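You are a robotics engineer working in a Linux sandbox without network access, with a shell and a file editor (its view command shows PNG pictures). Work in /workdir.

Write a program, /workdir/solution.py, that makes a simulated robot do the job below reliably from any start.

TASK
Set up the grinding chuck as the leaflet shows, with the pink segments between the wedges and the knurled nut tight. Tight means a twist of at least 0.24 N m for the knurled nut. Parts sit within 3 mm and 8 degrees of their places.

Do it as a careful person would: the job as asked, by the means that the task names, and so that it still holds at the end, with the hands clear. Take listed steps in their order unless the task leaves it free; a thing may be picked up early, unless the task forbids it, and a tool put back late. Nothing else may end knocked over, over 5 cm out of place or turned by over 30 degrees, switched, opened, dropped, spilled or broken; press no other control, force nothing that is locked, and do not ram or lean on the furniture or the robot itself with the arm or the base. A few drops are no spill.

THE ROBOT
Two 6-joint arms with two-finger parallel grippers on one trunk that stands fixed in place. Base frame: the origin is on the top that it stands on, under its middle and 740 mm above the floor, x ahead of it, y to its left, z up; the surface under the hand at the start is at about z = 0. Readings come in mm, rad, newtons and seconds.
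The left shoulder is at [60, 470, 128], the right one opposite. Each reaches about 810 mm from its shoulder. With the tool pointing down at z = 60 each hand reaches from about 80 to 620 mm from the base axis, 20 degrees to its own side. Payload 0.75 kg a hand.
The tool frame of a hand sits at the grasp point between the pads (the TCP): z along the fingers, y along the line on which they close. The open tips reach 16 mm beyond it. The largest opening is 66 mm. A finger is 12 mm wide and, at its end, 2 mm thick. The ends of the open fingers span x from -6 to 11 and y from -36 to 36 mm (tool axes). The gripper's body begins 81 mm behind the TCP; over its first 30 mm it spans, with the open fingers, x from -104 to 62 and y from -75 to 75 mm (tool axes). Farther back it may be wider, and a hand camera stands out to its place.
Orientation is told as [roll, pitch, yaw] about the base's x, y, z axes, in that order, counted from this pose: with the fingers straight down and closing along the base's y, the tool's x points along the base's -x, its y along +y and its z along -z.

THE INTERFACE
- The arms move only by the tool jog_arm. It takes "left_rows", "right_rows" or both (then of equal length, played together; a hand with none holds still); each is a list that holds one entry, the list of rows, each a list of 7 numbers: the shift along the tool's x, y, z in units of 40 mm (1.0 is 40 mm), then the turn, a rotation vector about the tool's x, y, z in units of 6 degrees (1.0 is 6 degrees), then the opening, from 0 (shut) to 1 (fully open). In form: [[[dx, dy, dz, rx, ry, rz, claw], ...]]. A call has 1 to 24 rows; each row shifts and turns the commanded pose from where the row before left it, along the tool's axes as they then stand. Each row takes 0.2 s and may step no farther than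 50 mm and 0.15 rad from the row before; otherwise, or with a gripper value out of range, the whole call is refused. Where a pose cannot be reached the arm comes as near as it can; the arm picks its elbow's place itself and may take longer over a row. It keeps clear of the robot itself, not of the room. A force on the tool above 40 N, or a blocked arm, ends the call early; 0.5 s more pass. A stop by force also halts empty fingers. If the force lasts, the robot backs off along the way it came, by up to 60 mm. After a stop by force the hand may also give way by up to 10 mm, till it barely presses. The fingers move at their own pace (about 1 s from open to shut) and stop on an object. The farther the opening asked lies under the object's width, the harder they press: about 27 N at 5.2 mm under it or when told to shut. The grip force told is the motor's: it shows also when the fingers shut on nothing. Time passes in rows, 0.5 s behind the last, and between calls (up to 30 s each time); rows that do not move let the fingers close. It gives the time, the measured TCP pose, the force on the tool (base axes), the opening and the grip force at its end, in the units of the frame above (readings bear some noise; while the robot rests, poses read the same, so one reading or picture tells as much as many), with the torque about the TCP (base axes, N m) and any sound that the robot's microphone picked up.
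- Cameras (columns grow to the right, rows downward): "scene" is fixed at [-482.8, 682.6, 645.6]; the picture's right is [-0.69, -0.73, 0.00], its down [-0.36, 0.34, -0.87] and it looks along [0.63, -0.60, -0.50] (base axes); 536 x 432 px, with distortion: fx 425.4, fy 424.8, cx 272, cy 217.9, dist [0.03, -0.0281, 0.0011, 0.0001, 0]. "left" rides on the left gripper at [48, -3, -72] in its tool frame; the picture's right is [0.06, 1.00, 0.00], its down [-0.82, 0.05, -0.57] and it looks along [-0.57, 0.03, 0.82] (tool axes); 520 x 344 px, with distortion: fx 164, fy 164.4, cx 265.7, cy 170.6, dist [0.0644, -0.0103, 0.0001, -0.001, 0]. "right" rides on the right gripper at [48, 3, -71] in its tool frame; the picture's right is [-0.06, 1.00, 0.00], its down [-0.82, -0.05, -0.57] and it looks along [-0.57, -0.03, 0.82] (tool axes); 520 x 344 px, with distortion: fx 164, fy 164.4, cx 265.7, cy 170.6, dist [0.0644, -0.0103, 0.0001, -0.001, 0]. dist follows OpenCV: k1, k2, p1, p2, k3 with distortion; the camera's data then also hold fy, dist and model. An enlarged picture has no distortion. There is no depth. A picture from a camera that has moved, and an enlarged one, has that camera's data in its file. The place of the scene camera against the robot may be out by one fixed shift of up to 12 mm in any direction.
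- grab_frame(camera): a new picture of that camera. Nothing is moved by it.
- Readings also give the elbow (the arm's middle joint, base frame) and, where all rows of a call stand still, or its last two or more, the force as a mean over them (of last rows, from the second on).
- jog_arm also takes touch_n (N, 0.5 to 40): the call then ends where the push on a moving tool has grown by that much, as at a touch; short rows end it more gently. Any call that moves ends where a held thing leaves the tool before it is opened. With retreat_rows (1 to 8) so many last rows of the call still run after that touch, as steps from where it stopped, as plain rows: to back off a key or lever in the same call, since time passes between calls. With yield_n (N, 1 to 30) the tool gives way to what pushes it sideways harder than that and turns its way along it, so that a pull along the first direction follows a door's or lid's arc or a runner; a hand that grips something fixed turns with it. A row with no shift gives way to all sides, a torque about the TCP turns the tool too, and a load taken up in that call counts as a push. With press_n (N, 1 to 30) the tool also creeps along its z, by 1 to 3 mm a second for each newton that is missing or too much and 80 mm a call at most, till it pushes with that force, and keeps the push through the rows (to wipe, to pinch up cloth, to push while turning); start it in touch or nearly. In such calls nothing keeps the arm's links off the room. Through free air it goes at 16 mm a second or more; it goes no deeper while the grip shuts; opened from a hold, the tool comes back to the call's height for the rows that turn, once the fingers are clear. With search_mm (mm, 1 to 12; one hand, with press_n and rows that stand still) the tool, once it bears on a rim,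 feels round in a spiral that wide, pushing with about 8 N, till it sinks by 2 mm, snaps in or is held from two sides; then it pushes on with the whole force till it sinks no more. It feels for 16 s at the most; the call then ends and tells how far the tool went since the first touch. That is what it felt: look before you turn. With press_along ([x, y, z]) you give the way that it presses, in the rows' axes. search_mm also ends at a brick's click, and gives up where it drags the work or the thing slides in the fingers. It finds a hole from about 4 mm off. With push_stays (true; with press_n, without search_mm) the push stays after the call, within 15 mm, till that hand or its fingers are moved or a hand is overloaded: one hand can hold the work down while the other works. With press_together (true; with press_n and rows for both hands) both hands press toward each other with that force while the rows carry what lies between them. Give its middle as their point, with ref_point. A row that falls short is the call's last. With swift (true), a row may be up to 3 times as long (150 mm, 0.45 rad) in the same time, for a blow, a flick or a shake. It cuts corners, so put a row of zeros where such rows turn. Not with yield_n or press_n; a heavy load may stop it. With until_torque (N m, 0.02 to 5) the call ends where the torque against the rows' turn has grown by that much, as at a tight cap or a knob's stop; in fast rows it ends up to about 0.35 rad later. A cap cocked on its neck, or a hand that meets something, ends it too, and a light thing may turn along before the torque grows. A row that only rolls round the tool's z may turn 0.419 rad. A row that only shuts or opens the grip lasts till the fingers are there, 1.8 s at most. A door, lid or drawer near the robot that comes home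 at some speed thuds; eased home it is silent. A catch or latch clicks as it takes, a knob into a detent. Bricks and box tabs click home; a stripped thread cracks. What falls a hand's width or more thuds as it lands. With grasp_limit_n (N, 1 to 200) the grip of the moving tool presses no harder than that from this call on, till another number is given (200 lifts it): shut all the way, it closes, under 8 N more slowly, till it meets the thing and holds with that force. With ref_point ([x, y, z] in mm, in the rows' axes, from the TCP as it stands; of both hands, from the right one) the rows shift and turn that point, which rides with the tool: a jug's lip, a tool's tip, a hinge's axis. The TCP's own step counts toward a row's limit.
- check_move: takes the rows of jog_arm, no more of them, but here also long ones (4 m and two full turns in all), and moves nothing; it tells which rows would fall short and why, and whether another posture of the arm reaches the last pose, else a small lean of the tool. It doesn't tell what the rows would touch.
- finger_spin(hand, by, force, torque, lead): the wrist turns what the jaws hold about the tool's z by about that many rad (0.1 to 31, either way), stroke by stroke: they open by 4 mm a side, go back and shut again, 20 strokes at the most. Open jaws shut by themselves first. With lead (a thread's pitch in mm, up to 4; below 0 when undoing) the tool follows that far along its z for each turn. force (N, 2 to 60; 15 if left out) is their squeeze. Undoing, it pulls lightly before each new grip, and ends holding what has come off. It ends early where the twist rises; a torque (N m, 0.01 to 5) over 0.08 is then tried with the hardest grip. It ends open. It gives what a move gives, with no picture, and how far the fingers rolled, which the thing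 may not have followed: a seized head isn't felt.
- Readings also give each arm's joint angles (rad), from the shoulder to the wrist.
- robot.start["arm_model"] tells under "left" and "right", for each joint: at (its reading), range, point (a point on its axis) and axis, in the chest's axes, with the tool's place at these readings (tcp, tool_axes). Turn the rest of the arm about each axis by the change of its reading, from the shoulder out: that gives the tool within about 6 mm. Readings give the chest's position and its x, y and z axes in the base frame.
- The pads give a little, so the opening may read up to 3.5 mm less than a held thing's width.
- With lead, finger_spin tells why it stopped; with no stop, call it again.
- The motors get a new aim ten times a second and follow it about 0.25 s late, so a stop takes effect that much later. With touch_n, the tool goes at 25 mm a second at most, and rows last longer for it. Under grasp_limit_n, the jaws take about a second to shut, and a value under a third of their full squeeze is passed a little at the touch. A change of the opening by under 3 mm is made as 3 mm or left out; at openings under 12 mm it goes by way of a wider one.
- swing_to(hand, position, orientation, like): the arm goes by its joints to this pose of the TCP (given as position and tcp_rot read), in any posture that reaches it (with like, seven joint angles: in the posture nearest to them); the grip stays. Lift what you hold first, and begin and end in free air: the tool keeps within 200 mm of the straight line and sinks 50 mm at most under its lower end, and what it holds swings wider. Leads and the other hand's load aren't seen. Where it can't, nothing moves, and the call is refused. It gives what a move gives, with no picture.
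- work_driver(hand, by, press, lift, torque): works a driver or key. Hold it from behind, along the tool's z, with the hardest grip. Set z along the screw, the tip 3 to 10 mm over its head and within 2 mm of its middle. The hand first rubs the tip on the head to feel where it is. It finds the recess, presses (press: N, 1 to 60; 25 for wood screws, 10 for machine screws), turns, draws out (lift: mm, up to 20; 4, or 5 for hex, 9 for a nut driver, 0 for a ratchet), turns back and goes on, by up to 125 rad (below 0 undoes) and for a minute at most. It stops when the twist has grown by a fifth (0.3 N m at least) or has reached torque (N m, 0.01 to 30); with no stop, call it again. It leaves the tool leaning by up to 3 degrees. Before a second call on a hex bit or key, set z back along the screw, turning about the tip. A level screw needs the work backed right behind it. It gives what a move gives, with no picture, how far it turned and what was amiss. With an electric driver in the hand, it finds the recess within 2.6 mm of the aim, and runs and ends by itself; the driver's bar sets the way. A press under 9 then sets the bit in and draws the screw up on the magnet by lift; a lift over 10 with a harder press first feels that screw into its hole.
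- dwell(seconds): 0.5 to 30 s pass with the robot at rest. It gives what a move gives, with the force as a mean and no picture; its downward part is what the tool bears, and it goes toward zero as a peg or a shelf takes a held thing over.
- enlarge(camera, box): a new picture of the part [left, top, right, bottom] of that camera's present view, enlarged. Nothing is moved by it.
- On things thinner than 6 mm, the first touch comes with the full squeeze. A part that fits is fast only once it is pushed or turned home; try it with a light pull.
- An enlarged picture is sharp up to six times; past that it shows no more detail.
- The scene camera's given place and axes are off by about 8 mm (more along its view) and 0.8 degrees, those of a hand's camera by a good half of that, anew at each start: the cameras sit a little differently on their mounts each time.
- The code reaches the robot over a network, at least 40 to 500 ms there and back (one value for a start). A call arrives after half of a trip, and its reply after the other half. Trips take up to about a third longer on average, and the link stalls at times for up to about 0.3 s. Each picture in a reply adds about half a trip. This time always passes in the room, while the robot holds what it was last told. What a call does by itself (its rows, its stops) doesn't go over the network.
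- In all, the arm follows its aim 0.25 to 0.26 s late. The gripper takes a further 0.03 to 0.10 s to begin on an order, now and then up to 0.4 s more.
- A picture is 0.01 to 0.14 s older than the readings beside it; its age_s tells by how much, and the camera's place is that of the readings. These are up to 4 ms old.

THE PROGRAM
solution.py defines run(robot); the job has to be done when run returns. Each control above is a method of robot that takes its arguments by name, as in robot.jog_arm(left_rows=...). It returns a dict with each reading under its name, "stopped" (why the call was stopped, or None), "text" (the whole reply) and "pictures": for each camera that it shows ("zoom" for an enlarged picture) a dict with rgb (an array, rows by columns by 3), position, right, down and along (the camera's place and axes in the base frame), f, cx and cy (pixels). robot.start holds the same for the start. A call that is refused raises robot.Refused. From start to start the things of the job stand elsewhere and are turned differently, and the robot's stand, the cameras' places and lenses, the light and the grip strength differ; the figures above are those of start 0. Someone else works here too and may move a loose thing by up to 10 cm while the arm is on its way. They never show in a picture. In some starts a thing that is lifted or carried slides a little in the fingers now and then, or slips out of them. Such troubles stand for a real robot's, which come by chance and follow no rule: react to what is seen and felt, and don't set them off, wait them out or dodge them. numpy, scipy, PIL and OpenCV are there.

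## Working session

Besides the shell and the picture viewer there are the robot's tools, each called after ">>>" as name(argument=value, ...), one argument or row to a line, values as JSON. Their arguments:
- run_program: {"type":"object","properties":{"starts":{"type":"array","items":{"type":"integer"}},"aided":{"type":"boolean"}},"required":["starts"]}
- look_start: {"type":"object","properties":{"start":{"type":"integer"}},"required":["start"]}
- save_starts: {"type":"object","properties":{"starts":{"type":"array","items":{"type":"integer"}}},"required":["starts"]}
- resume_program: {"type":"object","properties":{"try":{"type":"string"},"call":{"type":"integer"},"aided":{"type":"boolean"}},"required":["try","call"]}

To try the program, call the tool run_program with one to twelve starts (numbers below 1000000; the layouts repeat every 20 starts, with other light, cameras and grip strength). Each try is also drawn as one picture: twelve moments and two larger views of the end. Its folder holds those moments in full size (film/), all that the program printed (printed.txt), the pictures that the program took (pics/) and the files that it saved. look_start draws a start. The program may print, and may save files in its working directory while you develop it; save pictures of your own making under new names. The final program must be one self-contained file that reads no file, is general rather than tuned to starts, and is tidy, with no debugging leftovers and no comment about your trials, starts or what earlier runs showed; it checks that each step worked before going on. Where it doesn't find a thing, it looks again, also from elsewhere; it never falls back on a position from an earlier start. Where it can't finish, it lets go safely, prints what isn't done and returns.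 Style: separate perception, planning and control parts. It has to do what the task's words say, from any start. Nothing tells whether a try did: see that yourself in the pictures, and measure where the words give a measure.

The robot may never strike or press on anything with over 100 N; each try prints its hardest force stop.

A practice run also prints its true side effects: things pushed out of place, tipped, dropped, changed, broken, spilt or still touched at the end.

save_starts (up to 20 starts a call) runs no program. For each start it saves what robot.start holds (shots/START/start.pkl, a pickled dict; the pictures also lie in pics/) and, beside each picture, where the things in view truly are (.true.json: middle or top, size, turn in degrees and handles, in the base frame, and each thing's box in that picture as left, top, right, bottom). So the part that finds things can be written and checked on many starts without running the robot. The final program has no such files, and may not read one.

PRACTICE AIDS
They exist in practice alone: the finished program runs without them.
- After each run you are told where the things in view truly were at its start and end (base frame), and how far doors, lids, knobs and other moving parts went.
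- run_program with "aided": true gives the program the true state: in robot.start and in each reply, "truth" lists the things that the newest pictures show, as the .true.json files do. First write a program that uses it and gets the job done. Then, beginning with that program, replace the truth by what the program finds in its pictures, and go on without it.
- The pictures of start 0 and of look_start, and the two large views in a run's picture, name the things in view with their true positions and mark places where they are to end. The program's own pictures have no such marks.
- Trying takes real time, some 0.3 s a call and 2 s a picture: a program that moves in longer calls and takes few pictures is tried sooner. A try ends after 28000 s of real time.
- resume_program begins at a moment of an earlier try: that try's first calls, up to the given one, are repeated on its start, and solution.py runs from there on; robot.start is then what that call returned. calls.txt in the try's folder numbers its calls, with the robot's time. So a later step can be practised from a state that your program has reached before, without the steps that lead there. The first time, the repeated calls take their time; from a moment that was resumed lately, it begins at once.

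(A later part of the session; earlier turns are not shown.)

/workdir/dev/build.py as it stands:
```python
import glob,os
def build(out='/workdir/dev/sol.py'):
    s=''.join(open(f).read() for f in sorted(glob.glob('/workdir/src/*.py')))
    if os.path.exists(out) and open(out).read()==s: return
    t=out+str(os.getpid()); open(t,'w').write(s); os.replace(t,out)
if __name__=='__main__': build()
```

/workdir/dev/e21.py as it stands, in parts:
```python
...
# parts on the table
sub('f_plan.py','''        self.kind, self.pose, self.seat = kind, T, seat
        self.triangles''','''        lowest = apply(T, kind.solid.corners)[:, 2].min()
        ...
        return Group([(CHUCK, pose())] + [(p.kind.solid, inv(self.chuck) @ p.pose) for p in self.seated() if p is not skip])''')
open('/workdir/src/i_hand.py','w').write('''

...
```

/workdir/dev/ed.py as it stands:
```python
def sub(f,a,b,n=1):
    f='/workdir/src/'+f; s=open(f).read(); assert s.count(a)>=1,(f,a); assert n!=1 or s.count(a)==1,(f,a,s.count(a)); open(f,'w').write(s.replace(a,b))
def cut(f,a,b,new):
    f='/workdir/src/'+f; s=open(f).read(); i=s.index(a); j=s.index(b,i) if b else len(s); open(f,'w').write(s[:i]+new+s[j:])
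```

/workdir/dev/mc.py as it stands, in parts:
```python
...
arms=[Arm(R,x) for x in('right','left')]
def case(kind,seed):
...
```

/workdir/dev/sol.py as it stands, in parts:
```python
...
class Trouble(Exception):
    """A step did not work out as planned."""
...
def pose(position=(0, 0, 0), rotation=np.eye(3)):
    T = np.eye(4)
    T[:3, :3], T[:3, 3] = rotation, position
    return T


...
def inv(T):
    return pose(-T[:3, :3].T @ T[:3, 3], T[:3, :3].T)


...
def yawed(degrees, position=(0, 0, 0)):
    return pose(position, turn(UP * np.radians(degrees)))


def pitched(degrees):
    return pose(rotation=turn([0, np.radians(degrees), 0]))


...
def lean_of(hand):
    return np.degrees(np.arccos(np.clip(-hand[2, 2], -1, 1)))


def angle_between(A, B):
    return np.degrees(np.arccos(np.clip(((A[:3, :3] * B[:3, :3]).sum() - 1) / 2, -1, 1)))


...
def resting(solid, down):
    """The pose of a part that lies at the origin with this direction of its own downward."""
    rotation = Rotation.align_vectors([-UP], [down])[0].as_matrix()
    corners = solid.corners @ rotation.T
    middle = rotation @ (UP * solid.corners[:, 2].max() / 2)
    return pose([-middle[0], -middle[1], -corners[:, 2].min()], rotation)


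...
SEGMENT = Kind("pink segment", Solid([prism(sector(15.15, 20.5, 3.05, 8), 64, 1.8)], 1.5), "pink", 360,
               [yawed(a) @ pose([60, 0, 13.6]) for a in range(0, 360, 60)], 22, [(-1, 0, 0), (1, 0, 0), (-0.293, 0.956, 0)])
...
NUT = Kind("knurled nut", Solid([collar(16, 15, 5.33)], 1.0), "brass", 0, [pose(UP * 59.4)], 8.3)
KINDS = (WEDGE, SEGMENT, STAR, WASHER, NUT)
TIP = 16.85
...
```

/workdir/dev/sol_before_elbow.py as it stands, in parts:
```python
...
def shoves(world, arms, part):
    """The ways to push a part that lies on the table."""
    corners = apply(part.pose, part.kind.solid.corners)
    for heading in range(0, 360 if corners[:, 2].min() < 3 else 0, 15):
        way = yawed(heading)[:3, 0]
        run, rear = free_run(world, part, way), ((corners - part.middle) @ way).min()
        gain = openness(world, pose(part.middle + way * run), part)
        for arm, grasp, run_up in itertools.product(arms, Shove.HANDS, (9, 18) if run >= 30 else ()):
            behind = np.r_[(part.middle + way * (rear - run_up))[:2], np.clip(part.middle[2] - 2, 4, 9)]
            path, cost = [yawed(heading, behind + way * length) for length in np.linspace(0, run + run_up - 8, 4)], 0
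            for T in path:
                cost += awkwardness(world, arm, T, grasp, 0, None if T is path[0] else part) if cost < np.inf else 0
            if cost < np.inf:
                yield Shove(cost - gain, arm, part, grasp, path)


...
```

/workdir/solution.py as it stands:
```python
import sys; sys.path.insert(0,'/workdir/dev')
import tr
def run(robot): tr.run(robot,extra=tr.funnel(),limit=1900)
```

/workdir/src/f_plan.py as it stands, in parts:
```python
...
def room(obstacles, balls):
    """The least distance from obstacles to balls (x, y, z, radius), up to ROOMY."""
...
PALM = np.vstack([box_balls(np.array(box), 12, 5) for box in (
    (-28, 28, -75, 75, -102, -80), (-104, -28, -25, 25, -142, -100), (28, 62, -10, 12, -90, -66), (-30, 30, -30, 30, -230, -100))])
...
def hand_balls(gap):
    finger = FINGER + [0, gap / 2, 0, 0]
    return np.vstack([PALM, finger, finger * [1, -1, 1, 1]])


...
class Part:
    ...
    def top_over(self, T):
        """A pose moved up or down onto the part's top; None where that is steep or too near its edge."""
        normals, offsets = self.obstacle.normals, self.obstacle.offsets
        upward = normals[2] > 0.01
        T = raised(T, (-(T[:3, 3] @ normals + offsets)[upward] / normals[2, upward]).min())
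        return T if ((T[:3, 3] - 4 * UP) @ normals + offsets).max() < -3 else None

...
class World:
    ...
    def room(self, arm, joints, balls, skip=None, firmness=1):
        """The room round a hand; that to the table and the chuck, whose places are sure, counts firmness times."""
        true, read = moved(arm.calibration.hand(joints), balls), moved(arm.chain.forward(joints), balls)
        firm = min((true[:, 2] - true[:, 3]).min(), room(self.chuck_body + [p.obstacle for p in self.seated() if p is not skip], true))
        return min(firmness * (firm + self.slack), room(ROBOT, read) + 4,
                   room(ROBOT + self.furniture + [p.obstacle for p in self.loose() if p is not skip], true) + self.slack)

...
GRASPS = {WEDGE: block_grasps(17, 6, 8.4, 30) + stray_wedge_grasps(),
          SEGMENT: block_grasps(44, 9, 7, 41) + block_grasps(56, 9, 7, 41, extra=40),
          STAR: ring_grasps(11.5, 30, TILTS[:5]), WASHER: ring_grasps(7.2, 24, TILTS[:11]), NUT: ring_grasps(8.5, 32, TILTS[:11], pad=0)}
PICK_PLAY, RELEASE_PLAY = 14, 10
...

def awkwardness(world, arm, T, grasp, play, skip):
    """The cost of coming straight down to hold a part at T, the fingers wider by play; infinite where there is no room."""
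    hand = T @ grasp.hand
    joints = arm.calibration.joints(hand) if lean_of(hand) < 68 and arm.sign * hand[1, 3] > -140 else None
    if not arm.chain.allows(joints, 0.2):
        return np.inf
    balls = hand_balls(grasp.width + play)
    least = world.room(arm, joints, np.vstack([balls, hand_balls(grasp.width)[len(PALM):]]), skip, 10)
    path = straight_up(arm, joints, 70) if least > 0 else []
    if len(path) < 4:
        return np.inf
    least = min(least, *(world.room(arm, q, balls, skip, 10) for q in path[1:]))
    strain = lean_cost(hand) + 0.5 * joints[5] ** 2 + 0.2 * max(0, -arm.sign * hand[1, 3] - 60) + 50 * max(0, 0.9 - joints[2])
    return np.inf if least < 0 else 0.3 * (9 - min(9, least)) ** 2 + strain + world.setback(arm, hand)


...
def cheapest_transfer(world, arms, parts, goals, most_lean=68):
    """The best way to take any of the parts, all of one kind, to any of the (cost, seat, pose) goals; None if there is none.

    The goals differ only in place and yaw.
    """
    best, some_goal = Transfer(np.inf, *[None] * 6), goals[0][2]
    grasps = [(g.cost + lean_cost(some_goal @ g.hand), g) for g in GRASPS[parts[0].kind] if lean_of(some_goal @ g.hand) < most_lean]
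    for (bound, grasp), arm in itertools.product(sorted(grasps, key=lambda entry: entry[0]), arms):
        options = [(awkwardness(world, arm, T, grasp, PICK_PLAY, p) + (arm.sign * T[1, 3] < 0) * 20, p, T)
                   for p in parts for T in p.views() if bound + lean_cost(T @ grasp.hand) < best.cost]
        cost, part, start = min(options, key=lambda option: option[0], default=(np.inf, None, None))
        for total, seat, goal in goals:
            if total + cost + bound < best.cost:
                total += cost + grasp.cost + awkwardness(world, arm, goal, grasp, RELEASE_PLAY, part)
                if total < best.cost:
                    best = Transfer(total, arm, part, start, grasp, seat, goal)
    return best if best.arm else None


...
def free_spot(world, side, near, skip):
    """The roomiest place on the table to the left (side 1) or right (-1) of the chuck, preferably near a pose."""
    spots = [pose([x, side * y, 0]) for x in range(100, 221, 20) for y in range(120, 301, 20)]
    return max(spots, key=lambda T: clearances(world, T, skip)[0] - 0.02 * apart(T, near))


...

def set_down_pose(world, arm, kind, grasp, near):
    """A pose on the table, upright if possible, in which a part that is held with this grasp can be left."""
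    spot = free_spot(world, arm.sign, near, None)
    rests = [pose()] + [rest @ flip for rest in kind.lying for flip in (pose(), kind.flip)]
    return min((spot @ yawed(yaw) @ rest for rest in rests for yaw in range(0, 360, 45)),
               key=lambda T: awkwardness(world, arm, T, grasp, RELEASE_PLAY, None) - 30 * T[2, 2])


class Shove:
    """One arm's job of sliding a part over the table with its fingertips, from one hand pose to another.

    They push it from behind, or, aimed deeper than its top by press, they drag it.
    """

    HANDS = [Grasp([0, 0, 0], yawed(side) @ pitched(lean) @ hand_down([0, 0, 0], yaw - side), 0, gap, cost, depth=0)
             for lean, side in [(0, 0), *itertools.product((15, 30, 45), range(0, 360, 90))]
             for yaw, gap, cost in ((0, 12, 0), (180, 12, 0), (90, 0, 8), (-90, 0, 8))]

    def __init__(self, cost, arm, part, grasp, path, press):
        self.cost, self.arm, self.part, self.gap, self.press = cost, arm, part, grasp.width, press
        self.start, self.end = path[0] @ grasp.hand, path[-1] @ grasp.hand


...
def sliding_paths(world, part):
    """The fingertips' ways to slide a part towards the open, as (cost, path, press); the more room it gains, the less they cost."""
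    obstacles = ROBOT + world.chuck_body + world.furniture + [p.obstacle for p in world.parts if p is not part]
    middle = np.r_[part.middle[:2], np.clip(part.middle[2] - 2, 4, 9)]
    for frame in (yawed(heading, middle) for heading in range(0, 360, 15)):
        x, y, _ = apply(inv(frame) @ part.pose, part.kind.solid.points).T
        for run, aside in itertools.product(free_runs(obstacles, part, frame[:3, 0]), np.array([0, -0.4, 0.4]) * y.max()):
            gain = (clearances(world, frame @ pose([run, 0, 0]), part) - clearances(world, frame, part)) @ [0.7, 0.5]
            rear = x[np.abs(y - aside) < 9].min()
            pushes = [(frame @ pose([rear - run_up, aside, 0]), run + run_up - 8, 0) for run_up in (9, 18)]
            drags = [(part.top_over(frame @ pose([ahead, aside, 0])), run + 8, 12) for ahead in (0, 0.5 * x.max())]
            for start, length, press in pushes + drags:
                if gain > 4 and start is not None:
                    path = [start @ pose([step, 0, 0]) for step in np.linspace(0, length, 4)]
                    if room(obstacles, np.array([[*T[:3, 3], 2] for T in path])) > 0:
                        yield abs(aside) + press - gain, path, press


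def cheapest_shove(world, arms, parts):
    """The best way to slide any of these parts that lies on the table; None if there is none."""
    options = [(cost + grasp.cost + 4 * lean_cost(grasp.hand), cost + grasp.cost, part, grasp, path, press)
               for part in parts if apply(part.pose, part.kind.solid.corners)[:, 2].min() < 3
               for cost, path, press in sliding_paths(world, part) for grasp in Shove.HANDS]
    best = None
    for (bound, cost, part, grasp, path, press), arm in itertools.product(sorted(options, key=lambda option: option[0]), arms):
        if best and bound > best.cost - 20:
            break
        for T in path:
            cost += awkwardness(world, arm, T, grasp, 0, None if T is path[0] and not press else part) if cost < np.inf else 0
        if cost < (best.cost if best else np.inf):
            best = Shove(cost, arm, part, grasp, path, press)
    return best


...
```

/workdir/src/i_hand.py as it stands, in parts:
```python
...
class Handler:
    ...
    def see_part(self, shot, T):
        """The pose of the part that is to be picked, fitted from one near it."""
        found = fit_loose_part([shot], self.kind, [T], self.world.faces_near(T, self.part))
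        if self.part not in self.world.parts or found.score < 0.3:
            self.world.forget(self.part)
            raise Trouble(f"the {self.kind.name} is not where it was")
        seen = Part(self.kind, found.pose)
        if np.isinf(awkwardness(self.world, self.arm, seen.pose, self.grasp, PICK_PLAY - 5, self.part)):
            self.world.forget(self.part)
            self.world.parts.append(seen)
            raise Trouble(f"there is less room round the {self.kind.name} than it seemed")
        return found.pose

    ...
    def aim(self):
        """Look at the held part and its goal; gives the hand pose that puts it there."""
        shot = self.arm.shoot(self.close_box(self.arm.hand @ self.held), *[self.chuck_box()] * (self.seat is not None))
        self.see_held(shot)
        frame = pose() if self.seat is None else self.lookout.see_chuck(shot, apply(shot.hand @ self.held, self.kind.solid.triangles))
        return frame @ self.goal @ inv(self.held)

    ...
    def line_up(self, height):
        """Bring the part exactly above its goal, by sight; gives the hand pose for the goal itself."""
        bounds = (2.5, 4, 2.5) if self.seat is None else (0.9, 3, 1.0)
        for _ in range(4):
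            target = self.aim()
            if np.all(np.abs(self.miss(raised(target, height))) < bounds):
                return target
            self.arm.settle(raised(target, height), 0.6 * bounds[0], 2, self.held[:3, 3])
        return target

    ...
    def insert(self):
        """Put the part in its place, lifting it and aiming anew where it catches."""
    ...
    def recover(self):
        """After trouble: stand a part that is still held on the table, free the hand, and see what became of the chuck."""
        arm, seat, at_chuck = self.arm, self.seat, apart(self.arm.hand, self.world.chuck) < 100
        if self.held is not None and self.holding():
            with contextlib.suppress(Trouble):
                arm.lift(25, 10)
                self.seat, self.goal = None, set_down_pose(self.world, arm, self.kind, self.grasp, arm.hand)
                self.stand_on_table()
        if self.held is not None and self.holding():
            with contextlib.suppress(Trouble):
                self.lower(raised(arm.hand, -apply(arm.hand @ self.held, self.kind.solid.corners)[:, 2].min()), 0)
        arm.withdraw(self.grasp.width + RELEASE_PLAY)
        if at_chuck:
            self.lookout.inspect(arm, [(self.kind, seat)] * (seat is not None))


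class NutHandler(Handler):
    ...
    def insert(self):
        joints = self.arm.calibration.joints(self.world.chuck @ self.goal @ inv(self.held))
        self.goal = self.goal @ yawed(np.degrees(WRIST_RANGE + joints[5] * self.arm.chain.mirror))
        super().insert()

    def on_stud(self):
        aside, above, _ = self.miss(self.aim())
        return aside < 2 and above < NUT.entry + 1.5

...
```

```bash
cd /workdir/dev; grep -n 'awkwardness' ../src/*.py | cut -c1-190; python3 - <<'E'
from ed import *
sub('i_hand.py','above < NUT.entry + 1.5','above < NUT.entry + 3.2')
sub('f_plan.py','''def awkwardness(world, arm, T, grasp, play, skip):
    """The cost of coming straight down to hold a part at T, the fingers wider by play; infinite where there is no room."""
    hand = T @ grasp.hand
''','''def awkwardness(world, arm, hand, width, play, skip):
    """The cost of coming straight down to a hand pose, the fingers wider than a part by play; infinite where there is no room."""
''')
sub('f_plan.py','''    balls = hand_balls(grasp.width + play)
    least = world.room(arm, joints, np.vstack([balls, hand_balls(grasp.width)[len(PALM):]]), skip, 10)''','''    balls = hand_balls(width + play)
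    least = world.room(arm, joints, np.vstack([balls, hand_balls(width)[len(PALM):]]), skip, 10)''')
sub('f_plan.py','awkwardness(world, arm, T, grasp, PICK_PLAY, p)','awkwardness(world, arm, T @ grasp.hand, grasp.width, PICK_PLAY, p)')
sub('f_plan.py','awkwardness(world, arm, goal, grasp, RELEASE_PLAY, part)','awkwardness(world, arm, goal @ grasp.hand, grasp.width, RELEASE_PLAY, part)')
sub('f_plan.py','''            cost += awkwardness(world, arm, T, grasp, 0, None if T is path[0] and not press else part) if cost < np.inf else 0
''','''            if cost < np.inf:
                cost += awkwardness(world, arm, T @ grasp.hand, grasp.width, 0, None if T is path[0] and not press else part)
''')
cut('f_plan.py','def set_down_pose','class Shove','''def set_down_pose(world, arm, kind, held):
    """A pose on the table in which to leave a held part: upright if possible, else lying, else as it hangs."""
    spot = free_spot(world, arm.sign, arm.hand, None)
    rests = [(0, pose()), (60, resting(kind.solid, held[2, :3]))]
    rests += [(30, rest @ flip) for rest in kind.lying for flip in (pose(), kind.flip)]
    options = [(cost, spot @ yawed(yaw) @ rest) for cost, rest in rests for yaw in range(0, 360, 45)]
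    return min(options, key=lambda o: o[0] + awkwardness(world, arm, o[1] @ inv(held), arm.gap, RELEASE_PLAY, None))[1]


''')
sub('i_hand.py','set_down_pose(self.world, arm, self.kind, self.grasp, arm.hand)','set_down_pose(self.world, arm, self.kind, self.held)')
sub('i_hand.py','awkwardness(self.world, self.arm, seen.pose, self.grasp, PICK_PLAY - 5, self.part)','awkwardness(self.world, self.arm, seen.pose @ self.grasp.hand, self.grasp.width, PICK_PLAY - 5, self.part)')
sub('i_hand.py','''            target = self.aim()
            if np.all(''','''            target = self.aim()
            if self.seat is not None and angle_between(self.held, inv(self.grasp.hand)) > 8:
                if np.isinf(awkwardness(self.world, self.arm, target, self.grasp.width, 3, None)):
                    raise Trouble(f"the {self.kind.name} has turned too far in the fingers")
            if np.all(''')
cut('f_plan.py','            pushes = [','def cheapest_shove','''            pushes = [(abs(aside), frame @ pose([rear - run_up, aside, 0]), run + run_up - 8, 0) for run_up in (9, 18)]
            drags = [(8 + 2.5 * np.hypot(ahead, aside), part.top_over(frame @ pose([ahead, aside, 0])), run + 8, 12)
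                     for ahead in np.array([0, 0.25, 0.5]) * x.max()]
            for cost, start, length, press in pushes + drags:
                if gain > 4 and start is not None:
                    path = [start @ pose([step, 0, 0]) for step in np.linspace(0, length, 4)]
                    if room(obstacles, np.array([[*T[:3, 3], 2] for T in path])) > 0:
                        yield cost - gain, path, press


''')
E
python3 build.py; awk 'length>135' ../src/*.py | cut -c1-200; cat > /tmp/sd.py <<'E'
import sys; sys.path.insert(0,'/workdir/dev'); sys.argv=['x']
from mc import *
w,_,_=case(SEGMENT,0); w.parts.pop(); a=arms[1]
for kind in KINDS:
    g=GRASPS[kind][0]; a.gap=g.width
    for ang in(0,25,70,100):
        pad=pose([3,0,TIP-5]); held=pad@pitched(ang)@inv(pad)@inv(g.hand); T=set_down_pose(w,a,kind,held); H=T@inv(held)
        print(kind.name,ang,T[:3,3].round(),'part up',T[2,2].round(2),'lean',round(lean_of(H)),round(awkwardness(w,a,H,a.gap,10,None),1))
E
OMP_NUM_THREADS=1 timeout 300 python3 /tmp/sd.py;  OMP_NUM_THREADS=1 timeout 280 python3 mc.py se list 0 1 26 42 52
```

```text
../src/f_plan.py:204:def awkwardness(world, arm, T, grasp, play, skip):
../src/f_plan.py:236:        options = [(awkwardness(world, arm, T, grasp, PICK_PLAY, p) + (arm.sign * T[1, 3] < 0) * 20, p, T)
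../src/f_plan.py:241:                total += cost + grasp.cost + awkwardness(world, arm, goal, grasp, RELEASE_PLAY, part)
../src/f_plan.py:294:               key=lambda T: awkwardness(world, arm, T, grasp, RELEASE_PLAY, None) - 30 * T[2, 2])
../src/f_plan.py:348:            cost += awkwardness(world, arm, T, grasp, 0, None if T is path[0] and not press else part) if cost < np.inf else 0
../src/i_hand.py:34:        if np.isinf(awkwardness(self.world, self.arm, seen.pose, self.grasp, PICK_PLAY - 5, self.part)):
        """For each place, the mean under one mask of (x, y) less that under another, discounted where less than enough of them is seen."""
    fits = [(merit, fit(shots, LEAFLET, T, doubt(3, 3, 0.3, 0.1, 0.1, 1), (8, 4, 3))) for merit, T in leaflet_guesses(shots, woods)[:6]]
    rough = sorted((fit(shots, kind.solid, guess, doubt(10, 10, 10, 15, 15, 15), (25, 14, 8)) for guess in guesses), key=lambda f: -f.score)
          STAR: ring_grasps(11.5, 30, TILTS[:5]), WASHER: ring_grasps(7.2, 24, TILTS[:11]), NUT: ring_grasps(8.5, 32, TILTS[:11], pad=0)}
        chuck = self.follow_chuck(refit(shot, world.assembly(), world.chuck, doubt(6, 6, 1.5, 0.3, 0.3, 4), NO_TRIANGLES, others, 0.42))
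steel wedge 0 [200. 300.   0.] part up 1.0 lean 0 0.0
steel wedge 25 [200. 300.   0.] part up 1.0 lean 25 3.9
steel wedge 70 [191. 306.  13.] part up -0.0 lean 23 2.9
steel wedge 100 [191. 306.  13.] part up -0.0 lean 16 1.7
pink segment 0 [200. 300.   0.] part up 1.0 lean 0 0.0
pink segment 25 [200. 300.   0.] part up 1.0 lean 25 3.2
pink segment 70 [172. 315.  18.] part up -0.0 lean 26 3.3
pink segment 100 [172. 315.  18.] part up -0.0 lean 20 2.3
star clamp 0 [200. 300.   0.] part up 1.0 lean 0 0.0
star clamp 25 [200. 300.   0.] part up 1.0 lean 25 3.9
star clamp 70 [195. 305.  62.] part up 0.34 lean 0 0.0
star clamp 100 [194. 306.  66.] part up -0.17 lean 0 0.0
thick washer 0 [200. 300.   0.] part up 1.0 lean 0 0.0
thick washer 25 [200. 300.   0.] part up 1.0 lean 25 11.8
thick washer 70 [197. 303.  11.] part up 0.34 lean 0 0.0
thick washer 100 [197. 303.  13.] part up -0.17 lean 0 0.0
knurled nut 0 [200. 300.   0.] part up 1.0 lean 0 0.0
knurled nut 25 [200. 300.   0.] part up 1.0 lean 25 5.7
knurled nut 70 [195. 305.  15.] part up 0.34 lean 0 0.0
knurled nut 100 [195. 305.  18.] part up -0.17 lean 0 0.0
    left [51. 48. 20.] [ 90. 115.  20.] z [-0.13 -0.22 -0.97] gap 12 press 12 cost -13
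0 S0 [49. 45. 11.] axis [-0.59  0.81  0.  ] xup 1.0 post -1 chuck 10 0.0 15
    right [ 69. -45.  21.] [  69. -123.   21.] z [ 0.    0.26 -0.97] gap 12 press 12 cost -29
1 S0 [ 69. -48.  11.] axis [-0.6  0.8  0. ] xup 1.0 post 1 chuck 7 0.0 14
    left [70. 67. 38.] [ 50. 143.  38.] z [ 0.  0. -1.] gap 12 press 12 cost -8
26 S0 [57. 67. 18.] axis [-0.95 -0.32 -0.  ] xup 0.3 post 8 chuck 20 0.0 19
    right [-12. -72.  19.] [  27. -139.   19.] z [-0.25  0.43 -0.87] gap 12 press 12 cost -9
42 S0 [-13. -69.  11.] axis [ 0.98 -0.21  0.  ] xup 1.0 post 3 chuck 77 0.0 11
    right [ 48. -65.  39.] [  48. -143.   39.] z [ 0.  0. -1.] gap 12 press 12 cost -10
52 S0 [ 62. -63.  18.] axis [ 0.89  0.45 -0.  ] xup 0.3 post 22 chuck 10 0.0 22
{'S0': 5}
```

```bash
cd /workdir && python3 dev/build.py && cp dev/sol.py solution.py && cp dev/sol.py dev/final_v4.py && wc -l solution.py && (python3 -m pyflakes solution.py 2>&1 | head) ; rm -rf runs/054_*/pics; df -h /workdir | tail -1; ls runs | tail -8
```

```text
2151 solution.py
python3.13: No module named pyflakes
/dev/vda        252G   12G   71G  14% /
052_start20405
053_start20405
054_start400
054_start401
054_start402
054_start404
054_start409
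054_start412
```

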